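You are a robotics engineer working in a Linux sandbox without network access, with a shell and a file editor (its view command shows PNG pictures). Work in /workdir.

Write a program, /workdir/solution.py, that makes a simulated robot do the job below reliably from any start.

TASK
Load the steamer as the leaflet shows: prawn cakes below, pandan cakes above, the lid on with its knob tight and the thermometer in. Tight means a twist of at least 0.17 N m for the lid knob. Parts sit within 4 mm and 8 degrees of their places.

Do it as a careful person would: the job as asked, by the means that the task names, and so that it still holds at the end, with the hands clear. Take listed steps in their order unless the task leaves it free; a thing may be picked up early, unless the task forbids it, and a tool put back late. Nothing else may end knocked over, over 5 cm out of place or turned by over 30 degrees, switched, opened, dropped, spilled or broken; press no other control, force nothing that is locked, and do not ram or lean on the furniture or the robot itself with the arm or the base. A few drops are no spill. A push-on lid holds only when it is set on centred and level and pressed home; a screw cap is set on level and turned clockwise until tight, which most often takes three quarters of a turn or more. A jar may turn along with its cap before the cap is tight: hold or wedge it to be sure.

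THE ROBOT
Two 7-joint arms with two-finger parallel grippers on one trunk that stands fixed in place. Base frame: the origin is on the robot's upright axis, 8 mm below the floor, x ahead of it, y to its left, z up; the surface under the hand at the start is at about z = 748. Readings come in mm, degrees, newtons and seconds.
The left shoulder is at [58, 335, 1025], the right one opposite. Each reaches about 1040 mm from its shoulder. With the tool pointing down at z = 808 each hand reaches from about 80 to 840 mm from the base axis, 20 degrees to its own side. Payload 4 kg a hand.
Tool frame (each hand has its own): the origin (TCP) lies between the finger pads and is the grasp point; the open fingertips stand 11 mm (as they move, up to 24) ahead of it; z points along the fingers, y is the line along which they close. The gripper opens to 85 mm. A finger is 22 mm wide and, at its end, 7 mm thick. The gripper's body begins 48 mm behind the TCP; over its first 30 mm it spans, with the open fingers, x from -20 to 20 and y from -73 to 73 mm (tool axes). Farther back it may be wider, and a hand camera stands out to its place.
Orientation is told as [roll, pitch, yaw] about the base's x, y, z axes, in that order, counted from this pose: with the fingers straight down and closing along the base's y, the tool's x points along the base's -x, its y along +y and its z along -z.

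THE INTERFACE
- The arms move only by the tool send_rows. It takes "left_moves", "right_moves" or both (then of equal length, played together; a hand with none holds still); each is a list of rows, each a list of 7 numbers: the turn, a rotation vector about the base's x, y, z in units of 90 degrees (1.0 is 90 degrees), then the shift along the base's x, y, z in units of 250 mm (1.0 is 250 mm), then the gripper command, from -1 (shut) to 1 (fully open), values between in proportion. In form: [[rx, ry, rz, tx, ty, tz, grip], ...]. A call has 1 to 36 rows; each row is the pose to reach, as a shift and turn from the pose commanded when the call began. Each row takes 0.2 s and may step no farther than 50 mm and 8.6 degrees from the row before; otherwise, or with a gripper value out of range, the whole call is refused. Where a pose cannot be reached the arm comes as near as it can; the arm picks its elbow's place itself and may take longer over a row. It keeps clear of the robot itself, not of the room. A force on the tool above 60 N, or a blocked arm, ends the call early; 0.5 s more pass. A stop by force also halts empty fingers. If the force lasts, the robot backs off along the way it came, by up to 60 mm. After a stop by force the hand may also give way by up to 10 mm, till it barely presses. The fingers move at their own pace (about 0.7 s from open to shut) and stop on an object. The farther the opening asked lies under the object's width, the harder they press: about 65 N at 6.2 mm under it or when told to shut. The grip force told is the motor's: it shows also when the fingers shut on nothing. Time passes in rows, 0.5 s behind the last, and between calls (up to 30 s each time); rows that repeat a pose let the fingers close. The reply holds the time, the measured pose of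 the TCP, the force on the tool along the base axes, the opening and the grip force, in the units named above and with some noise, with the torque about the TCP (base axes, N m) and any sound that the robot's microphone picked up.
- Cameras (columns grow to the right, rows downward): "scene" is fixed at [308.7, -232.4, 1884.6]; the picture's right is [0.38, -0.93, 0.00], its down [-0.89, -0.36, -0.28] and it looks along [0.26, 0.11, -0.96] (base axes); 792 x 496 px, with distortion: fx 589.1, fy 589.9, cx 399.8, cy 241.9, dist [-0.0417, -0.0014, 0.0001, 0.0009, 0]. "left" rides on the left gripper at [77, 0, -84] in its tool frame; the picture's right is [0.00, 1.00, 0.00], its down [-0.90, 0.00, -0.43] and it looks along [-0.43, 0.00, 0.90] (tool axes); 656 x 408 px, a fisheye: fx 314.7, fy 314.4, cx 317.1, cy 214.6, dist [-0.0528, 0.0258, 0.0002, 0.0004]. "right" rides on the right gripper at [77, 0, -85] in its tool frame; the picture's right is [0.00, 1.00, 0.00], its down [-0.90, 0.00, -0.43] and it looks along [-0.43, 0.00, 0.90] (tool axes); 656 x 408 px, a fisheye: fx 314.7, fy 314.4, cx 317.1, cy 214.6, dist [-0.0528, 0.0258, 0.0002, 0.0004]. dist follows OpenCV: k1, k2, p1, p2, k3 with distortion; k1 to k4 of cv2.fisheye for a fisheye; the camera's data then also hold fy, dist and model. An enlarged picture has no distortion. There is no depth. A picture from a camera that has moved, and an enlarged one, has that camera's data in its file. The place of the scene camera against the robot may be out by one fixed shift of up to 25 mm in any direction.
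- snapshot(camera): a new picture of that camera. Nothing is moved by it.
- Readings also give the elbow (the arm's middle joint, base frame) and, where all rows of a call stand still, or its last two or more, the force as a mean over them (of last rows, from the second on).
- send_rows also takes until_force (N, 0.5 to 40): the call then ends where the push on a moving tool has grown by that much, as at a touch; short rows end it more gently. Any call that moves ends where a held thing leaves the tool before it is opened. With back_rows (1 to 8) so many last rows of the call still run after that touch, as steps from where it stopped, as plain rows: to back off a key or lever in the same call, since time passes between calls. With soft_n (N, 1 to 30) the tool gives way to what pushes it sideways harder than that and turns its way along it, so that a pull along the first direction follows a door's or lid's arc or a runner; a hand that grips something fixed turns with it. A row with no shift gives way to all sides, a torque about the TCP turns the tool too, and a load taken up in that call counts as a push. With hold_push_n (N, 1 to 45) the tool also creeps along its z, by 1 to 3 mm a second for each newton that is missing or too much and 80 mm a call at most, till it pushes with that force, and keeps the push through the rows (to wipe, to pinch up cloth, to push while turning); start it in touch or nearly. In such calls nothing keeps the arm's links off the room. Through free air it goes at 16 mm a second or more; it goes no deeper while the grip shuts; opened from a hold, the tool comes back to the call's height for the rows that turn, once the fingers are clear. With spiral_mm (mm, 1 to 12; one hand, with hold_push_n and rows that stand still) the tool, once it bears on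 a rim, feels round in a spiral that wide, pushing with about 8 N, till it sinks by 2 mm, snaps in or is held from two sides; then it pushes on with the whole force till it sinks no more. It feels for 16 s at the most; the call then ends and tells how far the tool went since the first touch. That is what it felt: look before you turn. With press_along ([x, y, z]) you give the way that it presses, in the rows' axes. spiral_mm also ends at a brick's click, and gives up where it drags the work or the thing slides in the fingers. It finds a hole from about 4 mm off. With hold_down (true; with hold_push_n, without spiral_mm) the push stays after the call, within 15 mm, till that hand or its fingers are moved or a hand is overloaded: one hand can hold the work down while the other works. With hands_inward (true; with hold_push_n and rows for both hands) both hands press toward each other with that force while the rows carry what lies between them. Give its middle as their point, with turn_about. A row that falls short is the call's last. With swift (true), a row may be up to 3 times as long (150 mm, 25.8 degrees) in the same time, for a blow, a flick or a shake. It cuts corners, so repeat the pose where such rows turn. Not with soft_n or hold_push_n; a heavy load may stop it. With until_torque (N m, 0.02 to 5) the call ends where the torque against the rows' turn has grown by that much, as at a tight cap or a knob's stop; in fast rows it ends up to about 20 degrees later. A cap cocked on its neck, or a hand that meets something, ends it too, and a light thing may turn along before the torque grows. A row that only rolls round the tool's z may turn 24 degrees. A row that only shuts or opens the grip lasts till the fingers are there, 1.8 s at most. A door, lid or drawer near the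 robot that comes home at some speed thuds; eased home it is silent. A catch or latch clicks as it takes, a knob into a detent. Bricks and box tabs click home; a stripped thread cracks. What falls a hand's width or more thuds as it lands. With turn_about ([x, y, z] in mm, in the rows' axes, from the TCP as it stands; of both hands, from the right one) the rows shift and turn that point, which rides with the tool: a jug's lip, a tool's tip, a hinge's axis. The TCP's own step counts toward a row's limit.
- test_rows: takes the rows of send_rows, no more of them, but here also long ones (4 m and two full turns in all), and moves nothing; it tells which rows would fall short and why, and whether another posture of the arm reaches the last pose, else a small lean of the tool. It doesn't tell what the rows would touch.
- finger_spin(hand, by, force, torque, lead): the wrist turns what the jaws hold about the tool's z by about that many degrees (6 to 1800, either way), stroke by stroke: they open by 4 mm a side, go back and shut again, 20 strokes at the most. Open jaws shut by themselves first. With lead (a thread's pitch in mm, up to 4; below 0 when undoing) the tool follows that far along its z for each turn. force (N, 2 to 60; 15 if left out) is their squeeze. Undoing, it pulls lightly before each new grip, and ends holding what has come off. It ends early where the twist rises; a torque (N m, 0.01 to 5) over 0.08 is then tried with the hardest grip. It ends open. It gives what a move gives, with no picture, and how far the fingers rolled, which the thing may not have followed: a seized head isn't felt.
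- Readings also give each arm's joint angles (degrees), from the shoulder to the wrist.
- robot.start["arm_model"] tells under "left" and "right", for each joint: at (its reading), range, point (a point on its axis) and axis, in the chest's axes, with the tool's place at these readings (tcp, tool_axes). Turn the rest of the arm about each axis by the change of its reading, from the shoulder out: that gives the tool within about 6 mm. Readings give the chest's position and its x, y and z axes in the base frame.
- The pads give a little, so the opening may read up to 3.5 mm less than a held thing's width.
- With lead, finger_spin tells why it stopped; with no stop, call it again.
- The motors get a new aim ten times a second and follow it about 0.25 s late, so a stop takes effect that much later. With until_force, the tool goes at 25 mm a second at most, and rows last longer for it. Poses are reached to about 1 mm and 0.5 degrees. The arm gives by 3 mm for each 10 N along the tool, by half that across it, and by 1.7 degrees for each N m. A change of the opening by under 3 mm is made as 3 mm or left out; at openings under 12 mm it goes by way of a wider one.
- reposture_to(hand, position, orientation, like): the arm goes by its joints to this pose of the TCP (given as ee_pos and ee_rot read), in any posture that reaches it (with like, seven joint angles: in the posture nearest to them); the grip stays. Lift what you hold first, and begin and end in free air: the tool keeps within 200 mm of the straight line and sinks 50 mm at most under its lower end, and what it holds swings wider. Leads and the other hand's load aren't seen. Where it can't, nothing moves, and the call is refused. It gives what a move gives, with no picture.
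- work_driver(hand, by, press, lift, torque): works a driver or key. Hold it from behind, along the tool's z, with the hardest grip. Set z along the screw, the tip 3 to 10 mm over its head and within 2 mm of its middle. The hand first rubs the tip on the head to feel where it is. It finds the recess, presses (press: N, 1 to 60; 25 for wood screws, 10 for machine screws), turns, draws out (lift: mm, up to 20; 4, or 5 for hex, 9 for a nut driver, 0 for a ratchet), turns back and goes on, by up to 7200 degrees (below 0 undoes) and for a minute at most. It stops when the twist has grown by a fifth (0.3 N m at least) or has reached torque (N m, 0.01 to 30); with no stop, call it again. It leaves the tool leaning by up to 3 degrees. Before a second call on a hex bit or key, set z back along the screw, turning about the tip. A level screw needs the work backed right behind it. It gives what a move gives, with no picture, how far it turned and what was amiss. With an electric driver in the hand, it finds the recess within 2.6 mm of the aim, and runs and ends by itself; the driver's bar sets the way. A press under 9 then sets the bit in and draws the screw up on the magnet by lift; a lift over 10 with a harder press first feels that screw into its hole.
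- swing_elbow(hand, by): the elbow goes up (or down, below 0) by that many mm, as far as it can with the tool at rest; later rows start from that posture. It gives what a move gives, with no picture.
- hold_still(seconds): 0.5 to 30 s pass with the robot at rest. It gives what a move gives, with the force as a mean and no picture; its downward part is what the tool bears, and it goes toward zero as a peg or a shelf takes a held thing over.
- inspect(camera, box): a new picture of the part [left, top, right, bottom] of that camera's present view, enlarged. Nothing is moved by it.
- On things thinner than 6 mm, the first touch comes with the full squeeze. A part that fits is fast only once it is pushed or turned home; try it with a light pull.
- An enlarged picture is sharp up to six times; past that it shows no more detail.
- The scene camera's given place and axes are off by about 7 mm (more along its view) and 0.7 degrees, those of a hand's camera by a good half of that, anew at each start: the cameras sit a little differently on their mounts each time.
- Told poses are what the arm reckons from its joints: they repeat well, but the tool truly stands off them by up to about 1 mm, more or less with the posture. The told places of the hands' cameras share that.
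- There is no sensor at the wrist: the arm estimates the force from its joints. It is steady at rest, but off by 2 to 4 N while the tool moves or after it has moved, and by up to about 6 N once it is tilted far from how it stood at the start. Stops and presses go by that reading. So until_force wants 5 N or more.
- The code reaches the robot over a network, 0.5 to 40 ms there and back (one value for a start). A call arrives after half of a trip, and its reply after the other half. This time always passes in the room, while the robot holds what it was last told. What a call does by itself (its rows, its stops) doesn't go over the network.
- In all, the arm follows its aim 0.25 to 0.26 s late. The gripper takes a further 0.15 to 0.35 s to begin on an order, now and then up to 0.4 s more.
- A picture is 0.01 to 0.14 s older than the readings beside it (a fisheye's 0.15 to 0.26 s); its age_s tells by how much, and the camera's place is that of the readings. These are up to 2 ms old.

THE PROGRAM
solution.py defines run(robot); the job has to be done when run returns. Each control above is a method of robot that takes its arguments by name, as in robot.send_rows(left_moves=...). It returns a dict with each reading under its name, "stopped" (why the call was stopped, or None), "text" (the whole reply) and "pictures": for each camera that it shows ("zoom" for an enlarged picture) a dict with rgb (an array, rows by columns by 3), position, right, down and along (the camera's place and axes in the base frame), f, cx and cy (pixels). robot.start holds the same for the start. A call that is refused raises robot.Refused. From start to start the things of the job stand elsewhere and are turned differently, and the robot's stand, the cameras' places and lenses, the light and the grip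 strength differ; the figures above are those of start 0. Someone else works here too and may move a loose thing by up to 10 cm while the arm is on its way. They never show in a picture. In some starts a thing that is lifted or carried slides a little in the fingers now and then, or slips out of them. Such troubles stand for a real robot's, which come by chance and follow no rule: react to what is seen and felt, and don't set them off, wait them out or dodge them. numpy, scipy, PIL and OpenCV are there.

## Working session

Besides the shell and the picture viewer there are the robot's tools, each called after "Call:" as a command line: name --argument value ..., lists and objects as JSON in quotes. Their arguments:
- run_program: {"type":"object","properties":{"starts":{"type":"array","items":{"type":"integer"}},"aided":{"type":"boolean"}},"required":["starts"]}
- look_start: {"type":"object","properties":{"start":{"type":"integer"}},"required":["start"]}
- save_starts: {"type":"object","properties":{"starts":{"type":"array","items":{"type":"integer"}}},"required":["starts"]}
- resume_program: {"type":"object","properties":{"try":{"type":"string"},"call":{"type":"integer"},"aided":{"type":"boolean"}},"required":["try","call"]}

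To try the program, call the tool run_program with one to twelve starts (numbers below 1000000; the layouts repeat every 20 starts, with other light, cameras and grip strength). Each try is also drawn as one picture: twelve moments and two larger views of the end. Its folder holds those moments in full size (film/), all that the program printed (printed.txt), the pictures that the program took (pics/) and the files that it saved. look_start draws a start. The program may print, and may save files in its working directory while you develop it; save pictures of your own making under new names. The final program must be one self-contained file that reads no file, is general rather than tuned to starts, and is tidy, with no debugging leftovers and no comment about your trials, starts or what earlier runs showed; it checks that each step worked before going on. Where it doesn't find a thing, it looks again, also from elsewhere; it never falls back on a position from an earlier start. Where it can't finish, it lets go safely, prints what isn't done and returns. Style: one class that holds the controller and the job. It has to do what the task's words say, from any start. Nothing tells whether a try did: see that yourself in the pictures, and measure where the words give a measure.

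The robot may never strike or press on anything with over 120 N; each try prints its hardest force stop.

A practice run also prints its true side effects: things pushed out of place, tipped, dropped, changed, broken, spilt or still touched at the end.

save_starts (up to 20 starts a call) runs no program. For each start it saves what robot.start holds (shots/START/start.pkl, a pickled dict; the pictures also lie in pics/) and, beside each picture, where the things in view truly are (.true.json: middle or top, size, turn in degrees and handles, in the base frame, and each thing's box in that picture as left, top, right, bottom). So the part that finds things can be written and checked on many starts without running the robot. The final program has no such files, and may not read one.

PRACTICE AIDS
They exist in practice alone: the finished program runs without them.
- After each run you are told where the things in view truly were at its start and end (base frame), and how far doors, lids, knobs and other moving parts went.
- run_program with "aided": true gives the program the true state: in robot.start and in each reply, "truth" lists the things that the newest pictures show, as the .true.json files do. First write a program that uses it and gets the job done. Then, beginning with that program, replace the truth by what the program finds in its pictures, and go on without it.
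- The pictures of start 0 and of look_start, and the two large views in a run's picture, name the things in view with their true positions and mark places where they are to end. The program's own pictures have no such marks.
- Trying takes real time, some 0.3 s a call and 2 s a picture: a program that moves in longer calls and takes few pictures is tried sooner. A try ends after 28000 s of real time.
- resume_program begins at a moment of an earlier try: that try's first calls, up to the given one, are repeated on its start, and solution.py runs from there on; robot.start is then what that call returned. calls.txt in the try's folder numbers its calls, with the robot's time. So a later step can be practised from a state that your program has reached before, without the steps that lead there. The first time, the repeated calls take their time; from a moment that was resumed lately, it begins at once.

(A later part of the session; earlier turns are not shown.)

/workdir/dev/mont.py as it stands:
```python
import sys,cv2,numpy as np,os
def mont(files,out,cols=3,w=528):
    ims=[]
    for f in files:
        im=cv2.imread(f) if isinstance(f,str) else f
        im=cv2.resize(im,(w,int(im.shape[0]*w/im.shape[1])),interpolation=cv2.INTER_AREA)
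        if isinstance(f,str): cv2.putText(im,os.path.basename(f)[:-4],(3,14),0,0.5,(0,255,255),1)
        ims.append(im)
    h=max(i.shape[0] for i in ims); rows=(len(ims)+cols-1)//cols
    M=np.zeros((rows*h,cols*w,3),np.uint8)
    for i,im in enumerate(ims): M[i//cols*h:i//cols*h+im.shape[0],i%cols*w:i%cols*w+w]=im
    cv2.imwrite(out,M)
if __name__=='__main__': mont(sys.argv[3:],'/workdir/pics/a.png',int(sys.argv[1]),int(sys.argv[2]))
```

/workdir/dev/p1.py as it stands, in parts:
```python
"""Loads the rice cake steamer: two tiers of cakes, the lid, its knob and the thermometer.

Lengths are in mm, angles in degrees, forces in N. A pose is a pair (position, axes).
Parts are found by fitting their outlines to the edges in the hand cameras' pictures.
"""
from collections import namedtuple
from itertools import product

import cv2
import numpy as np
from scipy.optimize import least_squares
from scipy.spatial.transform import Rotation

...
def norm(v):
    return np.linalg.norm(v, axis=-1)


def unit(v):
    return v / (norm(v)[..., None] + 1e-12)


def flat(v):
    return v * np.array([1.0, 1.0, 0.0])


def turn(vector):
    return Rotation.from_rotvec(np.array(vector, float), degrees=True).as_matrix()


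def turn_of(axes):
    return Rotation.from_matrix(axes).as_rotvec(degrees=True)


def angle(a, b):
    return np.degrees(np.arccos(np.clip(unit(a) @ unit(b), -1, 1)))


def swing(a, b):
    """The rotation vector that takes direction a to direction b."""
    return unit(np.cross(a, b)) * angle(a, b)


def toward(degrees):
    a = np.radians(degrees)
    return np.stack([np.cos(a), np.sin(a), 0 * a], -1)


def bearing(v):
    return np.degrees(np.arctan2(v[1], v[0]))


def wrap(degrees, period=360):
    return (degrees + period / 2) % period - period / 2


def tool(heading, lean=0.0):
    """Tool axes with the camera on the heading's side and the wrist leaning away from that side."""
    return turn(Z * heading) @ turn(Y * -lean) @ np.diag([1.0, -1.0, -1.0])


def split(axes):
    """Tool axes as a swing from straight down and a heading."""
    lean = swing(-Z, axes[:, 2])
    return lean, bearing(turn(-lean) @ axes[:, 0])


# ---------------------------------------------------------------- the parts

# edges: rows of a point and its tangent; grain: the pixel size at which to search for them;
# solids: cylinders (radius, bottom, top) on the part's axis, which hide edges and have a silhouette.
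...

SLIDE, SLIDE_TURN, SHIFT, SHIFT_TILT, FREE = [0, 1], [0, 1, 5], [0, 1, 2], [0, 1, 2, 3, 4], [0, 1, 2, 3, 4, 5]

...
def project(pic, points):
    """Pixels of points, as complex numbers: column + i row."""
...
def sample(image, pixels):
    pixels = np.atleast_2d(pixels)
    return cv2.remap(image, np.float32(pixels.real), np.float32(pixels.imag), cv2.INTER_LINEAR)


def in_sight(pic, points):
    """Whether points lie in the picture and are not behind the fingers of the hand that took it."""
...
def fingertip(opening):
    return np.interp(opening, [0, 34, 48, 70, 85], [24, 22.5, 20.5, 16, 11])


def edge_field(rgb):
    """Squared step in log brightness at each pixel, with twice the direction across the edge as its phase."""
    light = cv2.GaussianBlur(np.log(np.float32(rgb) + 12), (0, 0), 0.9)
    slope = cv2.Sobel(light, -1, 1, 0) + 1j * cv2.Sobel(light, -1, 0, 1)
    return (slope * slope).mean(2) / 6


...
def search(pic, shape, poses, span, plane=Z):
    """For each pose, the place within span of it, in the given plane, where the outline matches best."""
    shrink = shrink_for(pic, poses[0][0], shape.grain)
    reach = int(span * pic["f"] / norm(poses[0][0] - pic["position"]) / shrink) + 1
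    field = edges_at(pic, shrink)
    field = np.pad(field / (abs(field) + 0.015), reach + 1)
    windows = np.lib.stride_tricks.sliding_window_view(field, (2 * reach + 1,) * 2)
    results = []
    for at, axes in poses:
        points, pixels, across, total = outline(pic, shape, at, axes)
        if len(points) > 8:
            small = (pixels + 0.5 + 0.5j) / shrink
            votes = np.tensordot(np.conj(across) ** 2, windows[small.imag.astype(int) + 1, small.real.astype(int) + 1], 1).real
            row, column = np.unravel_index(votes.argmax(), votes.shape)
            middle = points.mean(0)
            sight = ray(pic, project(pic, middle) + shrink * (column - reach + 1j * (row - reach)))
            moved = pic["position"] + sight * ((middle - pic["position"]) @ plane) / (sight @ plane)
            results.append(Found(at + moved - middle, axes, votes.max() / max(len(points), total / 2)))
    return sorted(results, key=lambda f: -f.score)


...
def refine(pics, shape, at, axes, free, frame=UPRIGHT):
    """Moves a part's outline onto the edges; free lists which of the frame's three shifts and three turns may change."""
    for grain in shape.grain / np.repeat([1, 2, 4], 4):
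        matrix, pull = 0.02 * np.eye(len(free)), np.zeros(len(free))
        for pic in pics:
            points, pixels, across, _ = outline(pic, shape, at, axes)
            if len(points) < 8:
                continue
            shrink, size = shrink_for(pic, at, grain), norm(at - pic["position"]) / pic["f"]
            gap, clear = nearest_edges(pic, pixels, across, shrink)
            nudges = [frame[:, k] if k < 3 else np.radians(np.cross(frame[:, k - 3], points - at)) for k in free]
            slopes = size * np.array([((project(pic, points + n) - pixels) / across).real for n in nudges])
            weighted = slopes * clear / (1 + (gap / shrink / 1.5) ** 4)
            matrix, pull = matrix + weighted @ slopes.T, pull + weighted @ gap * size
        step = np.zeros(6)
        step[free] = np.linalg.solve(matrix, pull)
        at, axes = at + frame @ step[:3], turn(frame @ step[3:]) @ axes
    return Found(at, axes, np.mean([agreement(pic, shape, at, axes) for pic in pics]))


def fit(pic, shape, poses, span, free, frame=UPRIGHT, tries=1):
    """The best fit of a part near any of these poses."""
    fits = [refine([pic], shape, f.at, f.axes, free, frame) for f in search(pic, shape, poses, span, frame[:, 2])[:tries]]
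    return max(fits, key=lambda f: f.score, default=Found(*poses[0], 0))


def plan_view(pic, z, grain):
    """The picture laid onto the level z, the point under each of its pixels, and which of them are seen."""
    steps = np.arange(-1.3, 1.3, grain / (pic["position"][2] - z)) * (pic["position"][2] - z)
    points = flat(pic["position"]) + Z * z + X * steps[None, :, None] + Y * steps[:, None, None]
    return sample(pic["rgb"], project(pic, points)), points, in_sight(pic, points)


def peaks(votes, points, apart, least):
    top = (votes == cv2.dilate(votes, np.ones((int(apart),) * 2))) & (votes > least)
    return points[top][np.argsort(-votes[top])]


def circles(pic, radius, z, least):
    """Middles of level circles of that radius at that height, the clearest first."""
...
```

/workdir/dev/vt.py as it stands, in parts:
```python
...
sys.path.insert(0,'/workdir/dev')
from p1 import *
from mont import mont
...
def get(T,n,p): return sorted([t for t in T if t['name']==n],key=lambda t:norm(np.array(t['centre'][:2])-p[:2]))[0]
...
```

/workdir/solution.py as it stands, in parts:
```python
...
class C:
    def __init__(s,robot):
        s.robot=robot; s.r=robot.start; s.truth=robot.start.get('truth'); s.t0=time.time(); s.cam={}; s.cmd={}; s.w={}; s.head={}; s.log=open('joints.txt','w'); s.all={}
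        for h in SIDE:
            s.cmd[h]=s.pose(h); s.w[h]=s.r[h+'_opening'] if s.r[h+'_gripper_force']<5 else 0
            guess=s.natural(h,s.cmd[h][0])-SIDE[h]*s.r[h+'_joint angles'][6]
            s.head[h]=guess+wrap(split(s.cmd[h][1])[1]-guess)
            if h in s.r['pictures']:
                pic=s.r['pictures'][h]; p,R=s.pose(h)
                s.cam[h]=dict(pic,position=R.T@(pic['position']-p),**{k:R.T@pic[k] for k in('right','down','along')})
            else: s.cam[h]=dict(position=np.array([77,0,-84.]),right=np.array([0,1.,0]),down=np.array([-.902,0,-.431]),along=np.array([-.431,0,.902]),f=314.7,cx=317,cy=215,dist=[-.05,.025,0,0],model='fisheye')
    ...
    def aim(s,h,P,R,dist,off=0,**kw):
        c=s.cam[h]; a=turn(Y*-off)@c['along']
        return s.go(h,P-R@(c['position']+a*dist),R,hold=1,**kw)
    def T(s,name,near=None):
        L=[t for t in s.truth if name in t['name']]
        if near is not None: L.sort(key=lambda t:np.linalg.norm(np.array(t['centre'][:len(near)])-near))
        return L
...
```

```bash
cd /workdir && python3 - <<'E'
s=open('dev/p1.py').read()
s=s.replace('from itertools import product\n','from functools import partial\nfrom itertools import count, product, takewhile\n')
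s=s.replace('from scipy.optimize import least_squares\n','from scipy.ndimage import maximum_filter1d, uniform_filter1d\nfrom scipy.optimize import least_squares, linear_sum_assignment\nfrom scipy.spatial.distance import cdist\n')
a=s.index('def tool(heading'); b=s.index('# ---------------------------------------------------------------- the parts')
s=s[:a]+s[b:]
a=s.index('# edges: rows of'); b=s.index('SLIDE, SLIDE_TURN')
s=s[:a]+'''# A part's frame stands at the middle of its foot; the thermometer's is in its dial, with z along the stem.
# period: the turn after which it looks the same. edges: rows of a point and its tangent.
# grain: the pixel size at which to search for them. solids: cylinders (radius, bottom, top) that hide edges.
# bulk: cylinders (x, y, top, radius) for the hands to keep clear of.
Shape = namedtuple("Shape", "radius height period edges grain bulk grip solids", defaults=[None, ()])
# Where the fingertips take a part (height, distance from its axis), and the openings to come, hold and let go with.
Grip = namedtuple("Grip", "height out wide firm loose")
Found = namedtuple("Found", "shape at axes score")


def ring(radius, z, points, middle=0 * Z):
    a = np.arange(points) * 360 / points
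    return np.hstack([middle + radius * toward(a) + Z * z, toward(a + 90)])


def line(a, b, points):
    return np.hstack([np.linspace(a, b, points), np.tile(unit(np.subtract(b, a)), (points, 1))])


HOLES = 53 * toward(54 + 72 * np.arange(5))
VENTS = [r * toward(a + 72 * k) for k in range(5)
         for r, a in ((20, 0), (20, 36), (40, 18), (52, 18), (64, 18), (76, 13.42), (76, 22.58))]
HANDLE = np.vstack([line([-14, y, 53], [14, y, 53], 8) for y in (116.3, 125.3)]
                   + [line([s * x, 103, 53], [s * (x - 1.1), 113, 53], 8) for x in (20.7, 29.7) for s in (1, -1)])
BOARD = np.array([[0, 210, 0], [0, -210, 0], [134, -210, 265], [134, 210, 265]], float)
GROMMET = np.array([56.0, 0, 35])
LEVELS = np.array([0, 68, 106, 144])
NESTING, CUP_SEAT, KNOB_SEAT = 8, 7.5, 44.5

POT = Shape(97, 76, 180, np.vstack([ring(92.9, 76, 50), ring(95.1, 76, 50), HANDLE, HANDLE * [1, -1, 1, 1, -1, 1]]), 0.8,
            [(0, 0, 76, 97), (0, 100, 58, 30), (0, -100, 58, 30)])
TIER = Shape(97, 46, 72, np.vstack([ring(92.9, 46, 50), ring(95.1, 46, 50)] + [ring(17, 12.5, 24, hole) for hole in HOLES]
                                   + [ring(1.8, 12.5, 4, vent) for vent in VENTS]), 0.8,
             [(0, 0, 46, 97)] + [(*point, 1) for point in ring(94, 46, 60)[:, :3]], Grip(24, 94, 25, 0, 20))
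CUP = Shape(24, 26, 12, np.vstack([ring(23.5, 26, 60), ring(21.8, 26, 36)]), 0.6,
            [(0, 0, 26, 24)], Grip(14.5, 0, 62, 45, 54))
LID = Shape(96, 52, 360, np.vstack([ring(95.6, 9, 50), ring(89.4, 9, 50), ring(9.9, 40, 24), ring(7.9, 0, 24, GROMMET)]), 0.8,
            [(0, 0, 10, 96), (0, 0, 22, 80), (0, 0, 52, 10), (*GROMMET, 8)], Grip(25.5, 0, 45, 0, 40))
KNOB = Shape(18, 24, 12, ring(15.9, 24, 48), 0.6, [(0, 0, 24, 18)], Grip(9, 0, 50, 0, 48))
GAUGE = Shape(17, 36, 12, np.vstack([ring(1.3, -6, 12), ring(16, -6, 36), ring(17, -5, 36), ring(17, 6, 36)]), 0.45,
              [(0, 0, 0, 17)], Grip(0, 0, 52, 28, 48), [(17, -5, 6), (2, 6, 33)])
LEAFLET = Shape(210, 265, 360, np.vstack([line(BOARD[k - 1], BOARD[k], 30) for k in range(4)]), 3,
                [(x, y, min(2 * x, 265), 14) for x in range(10, 200, 20) for y in range(-200, 201, 20)])

'''+s[b:]
s=s.replace('Found(at + moved - middle','Found(shape, at + moved - middle').replace('return Found(at, axes, np.mean','return Found(shape, at, axes, np.mean').replace('default=Found(*poses[0], 0)','default=Found(shape, *poses[0], 0)')
open('dev/p1.py','w').write(s)
E
cat > dev/p2.py <<'E'


# ---------------------------------------------------------------- finding the parts

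def colour(pic, points):
    return np.log(sample(pic["rgb"], project(pic, points))[0] + 8.0)


def ring_colours(pic, part, *rings):
    return colour(pic, part.at + np.vstack([ring(r, z, 24) for r, z in rings])[:, :3] @ part.axes.T)


def flavour_of(pic, cup):
    """Both kinds have a topping that is redder than the cake; a pandan cake is green."""
    cake = ring_colours(pic, cup, (15, 20.5), (18, 22))
    topping = ring_colours(pic, cup, (4, 23), (7, 23), (8.5, 23)).mean(0) - np.median(cake, 0)
    if topping @ [1, -1, 0] > 0.08:
        return "pandan" if np.percentile(cake @ [-1, 2, -1], 80) - topping @ [0, 1, -1] > 0.27 else "prawn"


def locate(pic, shape, at, span, free):
    """A part that rests near this place, however it is turned."""
    if shape is GAUGE:
        lying = [(at + Z * z, turn(Z * a) @ turn(Y * tilt)) for z, tilt in ((17, 90), (17.8, 118)) for a in range(0, 360, 8)]
        return fit(pic, shape, [(at + Z * 6, UPRIGHT), (at + Z * 40, turn(Y * 180))] + lying, span, SLIDE_TURN, tries=6)
    if shape is KNOB:
        knob = fit(pic, shape, [(at, UPRIGHT)], span, SLIDE)
        top, around = (np.median(ring_colours(pic, knob, rim), 0) for rim in ((10, 24), (35, 0)))
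        return knob._replace(score=knob.score * (top[0] < around[0] - 0.15 and top[0] - top[2] < 0.5))
    if shape is LID:
        lid = fit(pic, shape, [(at, UPRIGHT)], span, SLIDE)
        red = uniform_filter1d(colour(pic, lid.at + ring(56, 34, 360)[:, :3]) @ [1, -1, 0], 15, mode="wrap")
        lid = refine([pic], shape, lid.at, turn(Z * red.argmax()), free)
        return lid._replace(score=lid.score * (red.max() - np.median(red) > 0.3))
    return fit(pic, shape, [(at, turn(Z * a)) for a in range(0, shape.period, 3)], span, free)


def clutter_in(pic, z):
    """Points at which the picture shows something on the table, and the middles of small things."""
    view, points, seen = plan_view(pic, z + 15, 1.5)
    field = edge_field(view) * cv2.erode(np.uint8(seen), np.ones((7, 7)))
    strong = cv2.blur(np.float32(abs(field) > 0.06), (4, 4))[::4, ::4] > 0.2
    field /= abs(field) + 0.06
    total, real, imaginary = (cv2.GaussianBlur(v, (0, 0), 9) for v in (abs(field), field.real, field.imag))
    return points[::4, ::4][strong], peaks(total - np.hypot(real, imaginary), points, 35, 0.07)


def candidates(pic, shape, z):
    """Places on the table at which the picture may show this part."""
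    if shape is GAUGE:
        return clutter_in(pic, z)[1] - Z * 15
    radius, _, rim = shape.edges[0, :3]
    return circles(pic, radius + 0.7, z + rim, 0.3)[:4 if radius > 50 else 40] - Z * rim


def leaflets_in(pics, pot):
    """The leaflets that stand at the back of the table."""
    fits = []
    for pic in pics:
        poses = [(np.array([pot[0] + x, pic["position"][1] + y, pot[2]]), turn(Z * a))
                 for x, y, a in product((180, 270), range(-420, 421, 70), range(-8, 9, 2))]
        fits += [refine(pics, LEAFLET, f.at, f.axes, SLIDE_TURN) for f in search(pic, LEAFLET, poses, 70)[:6]]
    kept = []
    for found in sorted(fits, key=lambda f: -f.score):
        if found.score * len(pics) > 0.8 and all(norm(found.at - other.at) > 600 for other in kept):
            kept.append(found)
    return kept


def camera_at(pic, at, axes):
    return {**pic, "position": at, "right": axes[:, 0], "down": axes[:, 1], "along": axes[:, 2]}


def remounted(pic, error):
    """The picture with its camera shifted and turned in its own axes."""
    axes = np.column_stack([pic["right"], pic["down"], pic["along"]])
    return camera_at(pic, pic["position"] + axes @ error[:3], axes @ turn(error[3:6]))


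def mount_errors(series):
    """From each camera's views of a tier: how the cameras sit, the table's height, and the misfit that is left."""
    def holes(at, axes):
        return at + (HOLES + Z * 12.5) @ axes.T

    def misfit(x):
        errors = []
        for views, own in zip(series, x[1:].reshape(-1, 9)):
            true = holes([own[6], own[7], x[0]], turn(Z * own[8]))
            errors.append(own[:6] * np.repeat([0.3 / 4, 0.3 / 0.4], 3))
            for pic, tier in views:
                gaps = project(remounted(pic, own), true) - project(pic, holes(tier.at, tier.axes))
                errors.append(np.r_[gaps.real, gaps.imag] * norm(tier.at - pic["position"]) / pic["f"])
        return np.concatenate(errors)

    tiers = [views[0][1] for views in series]
    guess = [[0] * 6 + [*tier.at[:2], bearing(tier.axes[:, 0])] for tier in tiers]
    best = least_squares(misfit, np.r_[tiers[0].at[2], np.ravel(guess)])
    return best.x[1:].reshape(-1, 9)[:, :6], best.x[0], best.fun.std()


# ---------------------------------------------------------------- the arms

SIDE = {"left": 1, "right": -1}
OTHER = {"left": "right", "right": "left"}
SHOULDER = {hand: np.array([58.0, 335 * side, 1025]) for hand, side in SIDE.items()}
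EYE, EYE_AXES = np.array([77.0, 0, -84]), turn(Y * -25.5) @ turn(Z * 90)
HOME_JOINTS = [0, 20, 0, 85, 0, 75, 0]
VANTAGES = {"left": [(620, 220), (440, 280), (460, 60)],
            "right": [(640, -240), (720, -520), (460, -500), (440, -220)]}


def tool(heading, lean=0.0):
    """Tool axes with the camera on the heading's side and the wrist leaning away from that side."""
    return turn(Z * heading) @ turn(Y * -lean) @ np.diag([1.0, -1.0, -1.0])


def coordinates(at, axes, near):
    """A tool pose as position, swing from straight down, and the heading that is nearest to the given one."""
    lean = swing(-Z, axes[:, 2])
    return np.r_[at, lean, near + wrap(bearing(turn(-lean) @ axes[:, 0]) - near)]


def pose_at(stop):
    return stop[:3].copy(), turn(stop[3:6]) @ tool(stop[6])


def steps(a, b, shift, twist):
    change = b - a
    rows = max(norm(change[:3]) / shift, (norm(change[3:6]) + abs(change[6])) / twist, 1)
    return list(np.linspace(a, b, int(np.ceil(rows)) + 1)[1:])


def wrist_of(hand, at, axes):
    return at - 310 * axes[:, 2] - SHOULDER[hand]


def overreach(hand, at, axes):
    """The level shift by which a pose lies beyond the arm's reach."""
    wrist = wrist_of(hand, at, axes)
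    return unit(flat(wrist)) * max(0, norm(flat(wrist)) - np.sqrt(720 ** 2 - wrist[2] ** 2))


def excess(value, limit, scale):
    return (max(value - limit, 0) / scale) ** 2


def strain(hand, at, axes):
    """How awkward a pose is for the arm with its elbow up; about 100 at the end of its reach or of a joint."""
    wrist = wrist_of(hand, at, axes)
    reach = norm(wrist)
    fold = np.degrees(np.arccos(min(reach / 820, 1)))
    forearm = turn(unit(np.cross(Z, wrist)) * fold) @ unit(wrist)
    bend, roll = angle(forearm, axes[:, 2]), abs(bearing(forearm @ axes))
    return (excess(reach, 690, 3) + excess(300, reach, 5) + excess(fold + 8, angle(Z, wrist), 2.5)
            + excess(bend, 102, 1.5) + excess(25, bend, 2.5) + excess(roll, 0, 60) + excess(roll, 125, 4))


def hand_points(opening):
    """Points on the hand in tool axes, each with the room that it needs; those on the fingers need none."""
    tip, half = fingertip(opening), opening / 2
    rows = [(x, half + y, tip - z, 0) for x in (-11, 0, 11) for y, z in ((0, 0), (7, 0), (14, 8))]
    rows += [(x, y, z, 4) for x in (-16, 16) for y, z in ((half + 24, tip - 45), (66, -55), (66, -100))]
    rows += [(97, 15, -91, 6), (70, 15, -75, 6), (-55, 25, -90, 6), (85, 50, -145, 10), (105, 45, -200, 10)]
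    rows += [(x, -y, z, room) for x, y, z, room in rows]
    return np.array(rows + [(0, 0, -150, 50), (0, 0, -230, 58), (0, 0, -310, 70)])


def gaps_to(points, cylinders):
    return np.maximum(cdist(points[:, :2], cylinders[:, :2]) - cylinders[:, 3], points[:, 2:3] - cylinders[:, 2])


def grip_pose(shape, at, heading, lean=0, side=1):
    """The tool pose that holds an upright part at this place."""
    axes = tool(heading, lean)
    pads = at + side * shape.grip.out * axes[:, 1] + Z * (shape.grip.height + 8 + 9 * abs(axes[2, 0]))
    return pads - (fingertip(shape.grip.loose - 10) - 8) * axes[:, 2], axes
E
cat > dev/p3.py <<'E'


class SteamerLoader:
    """Controls the two arms and loads the steamer. A setback raises RuntimeError, and the step is tried again."""

    def __init__(self, robot):
        self.robot, self.readings = robot, robot.start
        self.aim = {hand: self.reckon(hand) for hand in SIDE}
        self.opening = {hand: 85 for hand in SIDE}
        self.mount = {hand: np.zeros(6) for hand in SIDE}
        self.tier_views = {}
        self.table = 745.0                        # rough until the cameras have measured it
        self.parts = {}                           # by name; a held part keeps the place it was taken from
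        self.held = {}                            # by hand: the part's name, place and axes in the tool's frame
        self.numbers = count(1)
        self.clutter = np.zeros((0, 3))
        self.free_spots = [np.array([550.0, 350, 0])]  # no furniture stands to the right of these
        self.top = "pot"                          # the steamer's uppermost part
        self.offset = np.zeros(3)                 # of that part from the pot's axis
        self.yaw = -90.0                          # where the lid's grommet is to point
        self.lid_place = None

    # ------------------------------------------------------------ moving

    def read(self, hand, name):
        return np.array(self.readings[f"{hand}_{name}"], float)

    def pose(self, hand):
        axes = Rotation.from_euler("xyz", self.read(hand, "ee_rot"), degrees=True).as_matrix() @ tool(180)
        return self.read(hand, "ee_pos"), axes

    def reckon(self, hand):
        """The hand's coordinates, with the heading wound as far as its wrist is."""
        at, axes = self.pose(hand)
        return coordinates(at, axes, bearing(at - SHOULDER[hand]) - SIDE[hand] * self.read(hand, "joint angles")[6])

    def play(self, hand, stops, shift=45, twist=8.4, **limits):
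        """Goes through the stops. Returns whether one of the limits ended the move early."""
        way = [row for a, b in zip([self.aim[hand], *stops], stops) for row in steps(a, b, shift, twist)]
        while way:
            start, start_axes = pose_at(self.aim[hand])
            rows = ([*turn_of(axes @ start_axes.T) / 90, *(at - start) / 250, self.opening[hand] / 42.5 - 1]
                    for at, axes in map(pose_at, way[:36]))
            rows = np.array(list(takewhile(lambda row: norm(row[:3]) < 1.9, rows)))
            self.readings = self.robot.send_rows(**{f"{hand}_moves": rows.tolist()}, **limits)
            self.aim[hand], way = way[len(rows) - 1], way[len(rows):]
            stopped = self.readings["stopped"]
            if stopped or "out of reach" in self.readings["text"]:
                self.aim[hand] = coordinates(*self.pose(hand), self.aim[hand][6])
            if hand in self.held and not self.grips(hand):
                raise RuntimeError(f"the {self.part_with(hand)} slipped out of the {hand} hand")
            if stopped and not limits:
                raise RuntimeError(stopped)
            if stopped:
                return True
        return False

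    def move(self, hand, at=None, axes=None, by=0, pause=0, **options):
        """Moves straight to a pose or by a shift, and stays there for some rows."""
        now, now_axes = pose_at(self.aim[hand])
        goal = coordinates((now if at is None else at) + by, now_axes if axes is None else axes, self.aim[hand][6])
        return self.play(hand, [goal] * (1 + pause), **options)

    def set_opening(self, hand, opening):
        self.opening[hand] = opening
        self.move(hand)

    def grips(self, hand):
        return self.read(hand, "opening") > self.opening[hand] + 0.8

    def travel(self, hand, at, axes, opening=None):
        """Goes to a pose in free air, rising no higher than it takes to clear what stands on the way."""
        goal = coordinates(at - overreach(hand, at, axes), axes, bearing(at - SHOULDER[hand]))
        way = np.array([self.aim[hand], *steps(self.aim[hand], goal, 30, 8)])
        self.opening[hand] = opening or self.opening[hand]
        body, cylinders = hand_points(self.opening[hand]), self.obstacles()
        if hand in self.held:
            name, offset, turned = self.held[hand]
            shape = self.parts[name].shape
            load = offset + np.vstack([ring(shape.radius, 0, 20)[:, :3], Z * shape.height]) @ turned.T
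            body = np.vstack([body, np.pad(load, [(0, 0), (0, 1)])])
            if shape is not GAUGE:
                way[:, 3:6] = turn(np.outer(way[:, 6] - goal[6], Z)) @ goal[3:6]
        for stop in way:
            stop[:3] -= overreach(hand, *pose_at(stop))
            points = stop[:3] + body[:, :3] @ pose_at(stop)[1].T
            aside = Y * min(0, (self.room_on_left(points) - body[:, 3]).min())
            near = cdist((points + aside)[:, :2], cylinders[:, :2]) < cylinders[:, 3] + body[:, 3:] + 14
            tops = np.where(near, cylinders[:, 2], 0).max(1, initial=self.table + 44)
            stop[:3] += aside + Z * max(0, (tops + body[:, 3] + 14 - points[:, 2]).max())
        heights = maximum_filter1d(way[:, 2], 3)
        way[:, 2] = np.minimum(np.maximum.accumulate(heights), np.maximum.accumulate(heights[::-1])[::-1])
        way[:, :3] -= [overreach(hand, *pose_at(stop)) for stop in way]
        self.play(hand, [*way, goal, goal])
        reached = coordinates(*self.pose(hand), goal[6])
        if norm(reached - goal) > 1.6:
            self.aim[hand] = reached
            self.play(hand, [goal, goal])

    def park(self, hand):
        """Takes the hand out of the other one's way, and brings the arm back to its usual posture."""
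        middle = self.parts["pot"].at[1] if "pot" in self.parts else 0
        at = np.array([520, middle + SIDE[hand] * 410, self.table + 240])
        at[1] += min(0, self.room_on_left(at[None])[0] - 95)
        if norm(self.aim[hand][:3] - at) > 30:
            self.travel(hand, at, tool(0))
            self.unwind(hand)

    def unwind(self, hand):
        joints = self.read(hand, "joint angles")
        if joints[1] < 0 or abs(joints[[2, 4]]).max() > 75:
            at, axes = pose_at(self.aim[hand])
            self.travel(hand, np.array([520, SIDE[hand] * min(abs(at[1]), 300), 1110]), axes)
            self.readings = self.robot.reposture_to(hand=hand, position=self.read(hand, "ee_pos").tolist(),
                                                    orientation=[0, 0, 180], like=HOME_JOINTS)
            self.aim[hand] = self.reckon(hand)
            self.travel(hand, at, tool(0))

    # ------------------------------------------------------------ choosing poses

    def obstacles(self, least=0):
        """Cylinders (x, y, top, radius) around the known parts of at least that radius."""
        rows = [(0, 0, 0, 0)]
        for name, part in self.parts.items():
            if part.shape.radius >= least and all(name != load[0] for load in self.held.values()):
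                bulk = np.array(part.shape.bulk)
                rows.append(np.column_stack([part.at + bulk[:, :3] @ part.axes.T, bulk[:, 3]]))
        return np.vstack(rows)

    def room_on_left(self, points):
        """Furniture may stand right beside the table, so the hands go no farther left than the job's things."""
        spots = np.array(self.free_spots)
        return (spots[:, 1] - 0.15 * abs(points[:, :1] - spots[:, 0])).max(1) - points[:, 1]

    def easiest(self, hand, poses, opening=85, penalties=0):
        """The pose that suits the arm best and leaves the hand most room, and its cost."""
        body, cylinders, costs = hand_points(opening), self.obstacles(), []
        cylinders = cylinders[norm(cylinders[:, :2] - poses[0][0][:2]) < 400]
        clutter = self.clutter[norm(self.clutter - poses[0][0]) < 170]
        clutter = np.pad(flat(clutter) + Z * (self.table + 44), [(0, 0), (0, 1)])
        finger = body[:, 3] == 0
        for at, axes in poses:
            points = at + body[:, :3] @ axes.T
            gaps = gaps_to(points, cylinders)
            gaps[np.ix_(finger, norm(cylinders[:, :2] - points[finger, :2].mean(0)) < cylinders[:, 3])] = 99
            gaps = np.minimum(gaps.min(1, initial=99), self.room_on_left(points))
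            gaps = np.minimum(gaps, points[:, 2] - self.table + 99 * finger) - body[:, 3]
            unknown = gaps_to(points, clutter).min(1, initial=99) - body[:, 3]
            costs.append(strain(hand, at, axes) + sum(excess(10, gaps[group].min(), 1) + excess(10, unknown[group].min(), 1.4)
                                                      for group in (finger, ~finger)))
        costs = np.add(costs, penalties)
        return poses[costs.argmin()], costs.min()

    # ------------------------------------------------------------ looking

    def picture(self, hand, at=None, radius=0):
        """The hand camera's whole view, or the enlarged surroundings of a point."""
        tcp, axes = self.pose(hand)
        if at is None:
            pic = self.robot.snapshot(camera=hand)["pictures"][hand]
        else:
            view = remounted(camera_at(self.robot.start["pictures"][hand], tcp + axes @ EYE, axes @ EYE_AXES), self.mount[hand])
            middle, half = project(view, at), view["f"] * radius / norm(at - view["position"])
            corners = np.clip(np.add([middle.real, middle.imag], [[-half], [half]]), 0, view["rgb"].shape[1::-1])
            pic = self.robot.inspect(camera=hand, box=corners.astype(int).ravel().tolist())["pictures"]["zoom"]
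        opening = self.read(hand, "opening") + 5 * (hand in self.held)
        return remounted({**pic, "hand": (tcp, axes, opening)}, self.mount[hand])

    def look_down(self, hand, at, distance, headings=range(-90, 91, 30), leans=range(-5, 46, 10)):
        """Aims the camera at a point, from straight above if the arm can."""
        ahead, options = bearing(at - SHOULDER[hand]), list(product(headings, leans))
        poses = [(at - axes @ (EYE + distance * EYE_AXES[:, 2]), axes) for axes in (tool(ahead + a, b) for a, b in options)]
        self.park(OTHER[hand])
        self.travel(hand, *self.easiest(hand, poses, penalties=[((lean - 25) / 6) ** 2 for _, lean in options])[0], 85)

    def sweep(self, hand, rounds, first=()):
        """Pictures of the hand's side of the table; each round looks from other places."""
        spots = [(spot, 0) for spot in first]
        for (x, y), spot in product([(0, 0), (80, 70), (-50, -70)][:rounds], VANTAGES[hand]):
            spots.append((np.add(spot, [x, SIDE[hand] * y]), -y / 2))
        for spot, heading in spots:
            self.look_down(hand, np.array([*spot[:2], self.table]), 390, [heading, heading - 45])
            yield self.picture(hand)

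    def hidden(self, pic, points, margin, least):
        """Whether the lines of sight to these points pass near a known part of at least that radius."""
        cylinders, eye = self.obstacles(least), pic["position"]
        slopes = (points - eye) / (points[:, 2:] - eye[2])
        return np.any([gaps_to(eye + slopes * (self.table + z - eye[2]), cylinders).min(1) < margin
                       for z in (0, 20, 40, 70, 100, 140, 180, 220, 260) if self.table + z < eye[2]], axis=0)

    def remember(self, name, part):
        self.parts[name] = part
        self.free_spots.append(part.at + Y * (part.shape.radius + 36))
        if name == self.top and name != "pot":
            self.parts["pot"] = self.parts["pot"]._replace(at=flat(part.at - self.offset) + Z * self.table)
        return part

    def note_cakes(self, pic):
        middles = circles(pic, 23.3, self.table + 26, 0.5)
        for middle in middles[~self.hidden(pic, middles, 3, 50)][:20]:
            cup = refine([pic], CUP, middle - Z * 26, UPRIGHT, SLIDE)
            plain = angle(Z, pic["position"] - middle) < 47 and in_sight(pic, middle + ring(20, 0, 12)[:, :3]).all()
            if plain and cup.score > 0.55 and flavour_of(pic, cup):
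                known = [name for name, part in self.parts.items() if part.shape is CUP and norm(part.at - cup.at) < 40]
                self.remember(known[0] if known else f"{flavour_of(pic, cup)} cake {next(self.numbers)}", cup)

    def note_clutter(self, pic):
        def plain(points):
            return (unit(pic["position"] - points) @ Z > 0.84) & in_sight(pic, points)

        points = clutter_in(pic, self.table)[0]
        points = points[plain(points)]
        self.clutter = np.vstack([self.clutter[~plain(self.clutter)], points[~self.hidden(pic, points, 9, 0)]])

    def look_closely(self, hand, shape, at):
        """Measures a part from above, if it is there. One that rests flat gets the height of its level."""
        small = shape.radius < 50
        levels = self.table + LEVELS
        level = levels[abs(levels - at[2]).argmin()] if self.on_steamer(at) else self.table
        at = flat(at) + Z * level
        self.look_down(hand, at + Z * shape.height / 2, 230 if small else 260)
        part = locate(self.picture(hand, at + Z * shape.height / 2, 60 if small else 145), shape, at, 25, FREE)
        if not small and abs(part.at[2] - level) < 4 and angle(part.axes[:, 2], Z) < 1.5:
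            part = part._replace(at=flat(part.at) + Z * level, axes=turn(Z * bearing(part.axes[:, 0])))
        return part if part.score > 0.45 and (small or abs(part.at[2] - level) < 20) else None

    def examine(self, hand, name, shape):
        """Measures a part where it was last seen, or else searches the table for it."""
        last = self.parts.get(name)
        part = last and self.look_closely(hand, shape, last.at)
        if part:
            return self.remember(name, part)
        if name == self.top != "pot":
            raise RuntimeError(f"the {name} is not to be seen on the steamer")
        self.parts.pop(name, None)
        for pic in self.sweep(hand, 3, [last.at] if last else []):
            places = candidates(pic, shape, self.table)
            guesses = [locate(pic, shape, at, 22, SLIDE_TURN) for at in places[~self.hidden(pic, places, 3, 0)][:12]]
            for guess in sorted(guesses, key=lambda f: -f.score)[:3]:
                mine = shape is not TIER or SIDE[hand] * guess.at[1] > -30
                part = mine and guess.score > 0.3 and self.look_closely(hand, shape, flat(guess.at) + Z * self.table)
                if part:
                    return self.remember(name, part)
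        raise RuntimeError(f"the {name} is nowhere to be seen")

    def on_steamer(self, at):
        return "pot" in self.parts and norm(flat(at - self.parts["pot"].at)) < POT.radius

    # ------------------------------------------------------------ handling

    def in_hand(self, hand):
        (at, axes), (name, offset, turned) = self.pose(hand), self.held[hand]
        return self.parts[name]._replace(at=at + axes @ offset, axes=axes @ turned)

    def hold(self, hand, name, part):
        at, axes = self.pose(hand)
        self.held[hand] = name, (part.at - at) @ axes, axes.T @ part.axes

    def part_with(self, hand):
        part, name = self.in_hand(hand), self.held.pop(hand)[0]
        self.parts[name] = part
        return name

    def holding(self, hand, at, axes):
        """The tool pose that brings the held part to this pose."""
        _, offset, turned = self.held[hand]
        return at - axes @ turned.T @ offset, axes @ turned.T

    def close_on(self, hand, name, part):
        self.set_opening(hand, part.shape.grip.firm)
        if not self.grips(hand) or self.read(hand, "opening") > part.shape.grip.loose - 4:
            self.set_opening(hand, part.shape.grip.wide)
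            raise RuntimeError(f"the fingers did not close on the {name}")
        self.hold(hand, name, part)

    def grasp(self, hand, name, at, axes):
        """Takes a part with the tool at this pose, after a last look from just above it."""
        part = self.parts[name]
        self.park(OTHER[hand])
        self.travel(hand, at - 48 * axes[:, 2], axes, part.shape.grip.loose if self.on_steamer(part.at) else part.shape.grip.wide)
        pic = self.picture(hand, part.at, 50) if part.shape.radius < 20 else self.picture(hand)
        seen = fit(pic, part.shape, [(part.at, part.axes)], 8, SLIDE_TURN)
        if seen.score < 0.4:
            raise RuntimeError(f"the {name} is not where it was")
        at = at + seen.at - part.at
        if self.move(hand, at - 30 * axes[:, 2], until_force=8) or self.move(hand, at, until_force=8):
            self.move(hand, by=-30 * axes[:, 2])
            raise RuntimeError(f"the fingers met something at the {name}")
        self.parts[name] = seen
        self.close_on(hand, name, seen)
        self.move(hand, by=Z * 24, shift=8)

    def regard(self, hand):
        """Measures how the part sits in the fingers, in which it may have slid. Returns the picture."""
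        part, (tcp, axes) = self.in_hand(hand), self.pose(hand)
        pic = self.picture(hand, part.at, 42) if part.shape is GAUGE else self.picture(hand)
        pads = tcp + 14 * axes[:, 2]
        poses = [(pads + pivot @ (part.at - pads) + slid * axes[:, 2], pivot @ part.axes)
                 for pivot in turn(np.outer([0, -3, 3, -7, 7, -12, 12, -18, 18], axes[:, 1])) for slid in (0, -3, 3, 6)]
        seen = fit(pic, part.shape, poses, 8, FREE if part.shape.radius > 20 else [0, 1, 2, 4], axes, tries=5)
        if seen.score < 0.3:
            raise RuntimeError(f"the {self.held[hand][0]} does not sit in the fingers as it should")
        self.hold(hand, self.held[hand][0], seen)
        return pic

    def seat(self, hand, at, axes, depth):
        """Lowers the held part by touch; where it does not sink into its place, tries again just beside."""
        tcp, turned = self.holding(hand, at, axes)
        for aside in [0 * Z, *1.5 * toward(np.arange(0, 360, 60))]:
            if self.move(hand, tcp + aside + Z * (depth + 4), turned, until_force=10):
                break
            self.move(hand, tcp + aside - Z * 2, shift=2.5, until_force=6)
            if self.pose(hand)[0][2] - tcp[2] < depth * 0.55:
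                return
            self.move(hand, by=Z * 4)
        self.move(hand, by=Z * 20)
        raise RuntimeError(f"the {self.held[hand][0]} does not go into its place")

    def release(self, hand):
        self.set_opening(hand, self.parts[self.part_with(hand)].shape.grip.loose)
        self.move(hand, by=Z * 36, shift=12, pause=1)

    def put_back(self, hand):
        """Sets the held part down where it was taken from."""
        part, turned = self.parts[self.held[hand][0]], self.in_hand(hand).axes
        axes = turn(swing(turned[:, 2], part.axes[:, 2])) @ turned
        poses = [self.holding(hand, part.at + Z * 30, turn(part.axes[:, 2] * a) @ axes) for a in range(0, 360, 12)]
        self.travel(hand, *self.easiest(hand, poses, part.shape.grip.loose)[0])
        self.move(hand, by=Z * -34, shift=3, until_force=6)
        self.release(hand)

    def carry(self, hand, name, place, by):
        """Takes an upright part and seats it at the place, turned by that angle or one that comes to the same."""
        part, plans = self.parts[name], []
        shape = part.shape
        leans = (0, 12, -12) if shape.radius > 50 else (0, 12, 22, 32, -15)
        for lean, side, first in product(leans, (1, -1)[:1 + bool(shape.grip.out)], range(0, shape.period, 12)):
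            headings = np.arange(first, 360, shape.period)
            (pick, cost), (put, more) = (self.easiest(hand, [grip_pose(shape, at, a, lean, side) for a in turns], shape.grip.wide)
                                         for at, turns in ((part.at, headings), (place + Z * 24, headings + by)))
            plans.append((cost + more + (lean / 8) ** 2, pick, put))
        _, pick, put = min(plans, key=lambda plan: plan[0])
        axes = put[1] @ pick[1].T @ turn(Z * bearing(part.axes[:, 0]))
        self.grasp(hand, name, *pick)
        self.travel(hand, *self.holding(hand, place + Z * 26, axes))
        pic = self.regard(hand)
        if shape is KNOB:
            place = self.steady_top(pic).at + Z * KNOB_SEAT
        self.seat(hand, place, axes, NESTING)
        self.release(hand)

    def steady_top(self, pic):
        """The steamer's uppermost part as this picture, taken from just above it, shows it."""
        top = self.parts[self.top]
        seen = fit(pic, top.shape, [(top.at, top.axes)], 10, SLIDE)
        if seen.score < 0.25:
            raise RuntimeError("the steamer is not where it was")
        return seen

    # ------------------------------------------------------------ the job: each step returns True once it is seen done

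    def view_tier(self, hand, name):
        """Looks at a tier from several sides, which tells how the camera sits on the hand."""
        tier, views = self.examine(hand, name, TIER), []
        middle = tier.at + Z * 12
        for heading, lean, distance in ((0, 25, 330), (75, 35, 230), (75, 5, 210), (-75, 0, 210)):
            self.look_down(hand, middle, distance, [SIDE[hand] * heading], [lean])
            pic = self.picture(hand, middle, 95)
            views.append((pic, fit(pic, TIER, [(tier.at, tier.axes)], 20, FREE)))
        self.tier_views[hand] = views
        return min(seen.score for _, seen in views) > 0.4 and mount_errors([views])[2] < 0.7

    def survey(self):
        errors, self.table, _ = mount_errors(list(self.tier_views.values()))
        self.mount = dict(zip(self.tier_views, errors))
        self.parts = {name: part._replace(at=flat(part.at) + Z * self.table) for name, part in self.parts.items()}
        pot = self.examine("right", "pot", POT)
        pics = [pic for hand in ("right", "left") for pic in self.sweep(hand, 1)]
        self.parts.update({f"leaflet {k}": leaflet for k, leaflet in enumerate(leaflets_in(pics, pot.at))})
        for note, pic in product((self.note_cakes, self.note_clutter), pics):
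            note(pic)
        return True

    def stack(self, hand, name, shape):
        """Sets a tier or the lid on the steamer, centred over the pot and turned like it."""
        if name not in self.parts or not self.on_steamer(self.parts[name].at):
            base = self.examine(hand, self.top, self.parts[self.top].shape if self.top in self.parts else POT)
            self.yaw += wrap(bearing(base.axes[:, 0]) - self.yaw, base.shape.period)
        base, part = self.parts[self.top], self.examine(hand, name, shape)
        place = base.at - self.offset / max(1, norm(self.offset) / 0.7) + Z * (base.shape.height - NESTING)
        by = wrap(self.yaw - bearing(part.axes[:, 0]), shape.period)
        if norm(part.at - place) > 2.8 or angle(part.axes[:, 2], Z) > 1.5 or abs(by) > 2.5:
            return self.carry(hand, name, place, by)
        self.top, self.offset = name, self.offset + flat(part.at - base.at)
        return True

    def loose_cakes(self, flavour):
        return [name for name in self.parts if name.startswith(flavour)]

    def fill(self, flavour):
        """Sets one more cake in the top tier."""
        tier = self.parts[self.top]
        loaded = [part.at for name, part in self.parts.items() if name.startswith("loaded")]
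        holes = [hole for hole in (HOLES + Z * CUP_SEAT) @ tier.axes.T if all(norm(tier.at + hole - at) > 20 for at in loaded)]
        if not holes:
            return True
        for hand in SIDE:
            pics = self.sweep(hand, 3)
            while len(self.loose_cakes(flavour)) < len(holes) and (pic := next(pics, None)):
                self.note_cakes(pic)
        if not self.loose_cakes(flavour):
            raise RuntimeError(f"no more {flavour} cakes are to be seen")
        hand, name, hole, pick, put = self.plan_cake(self.loose_cakes(flavour), holes)
        try:
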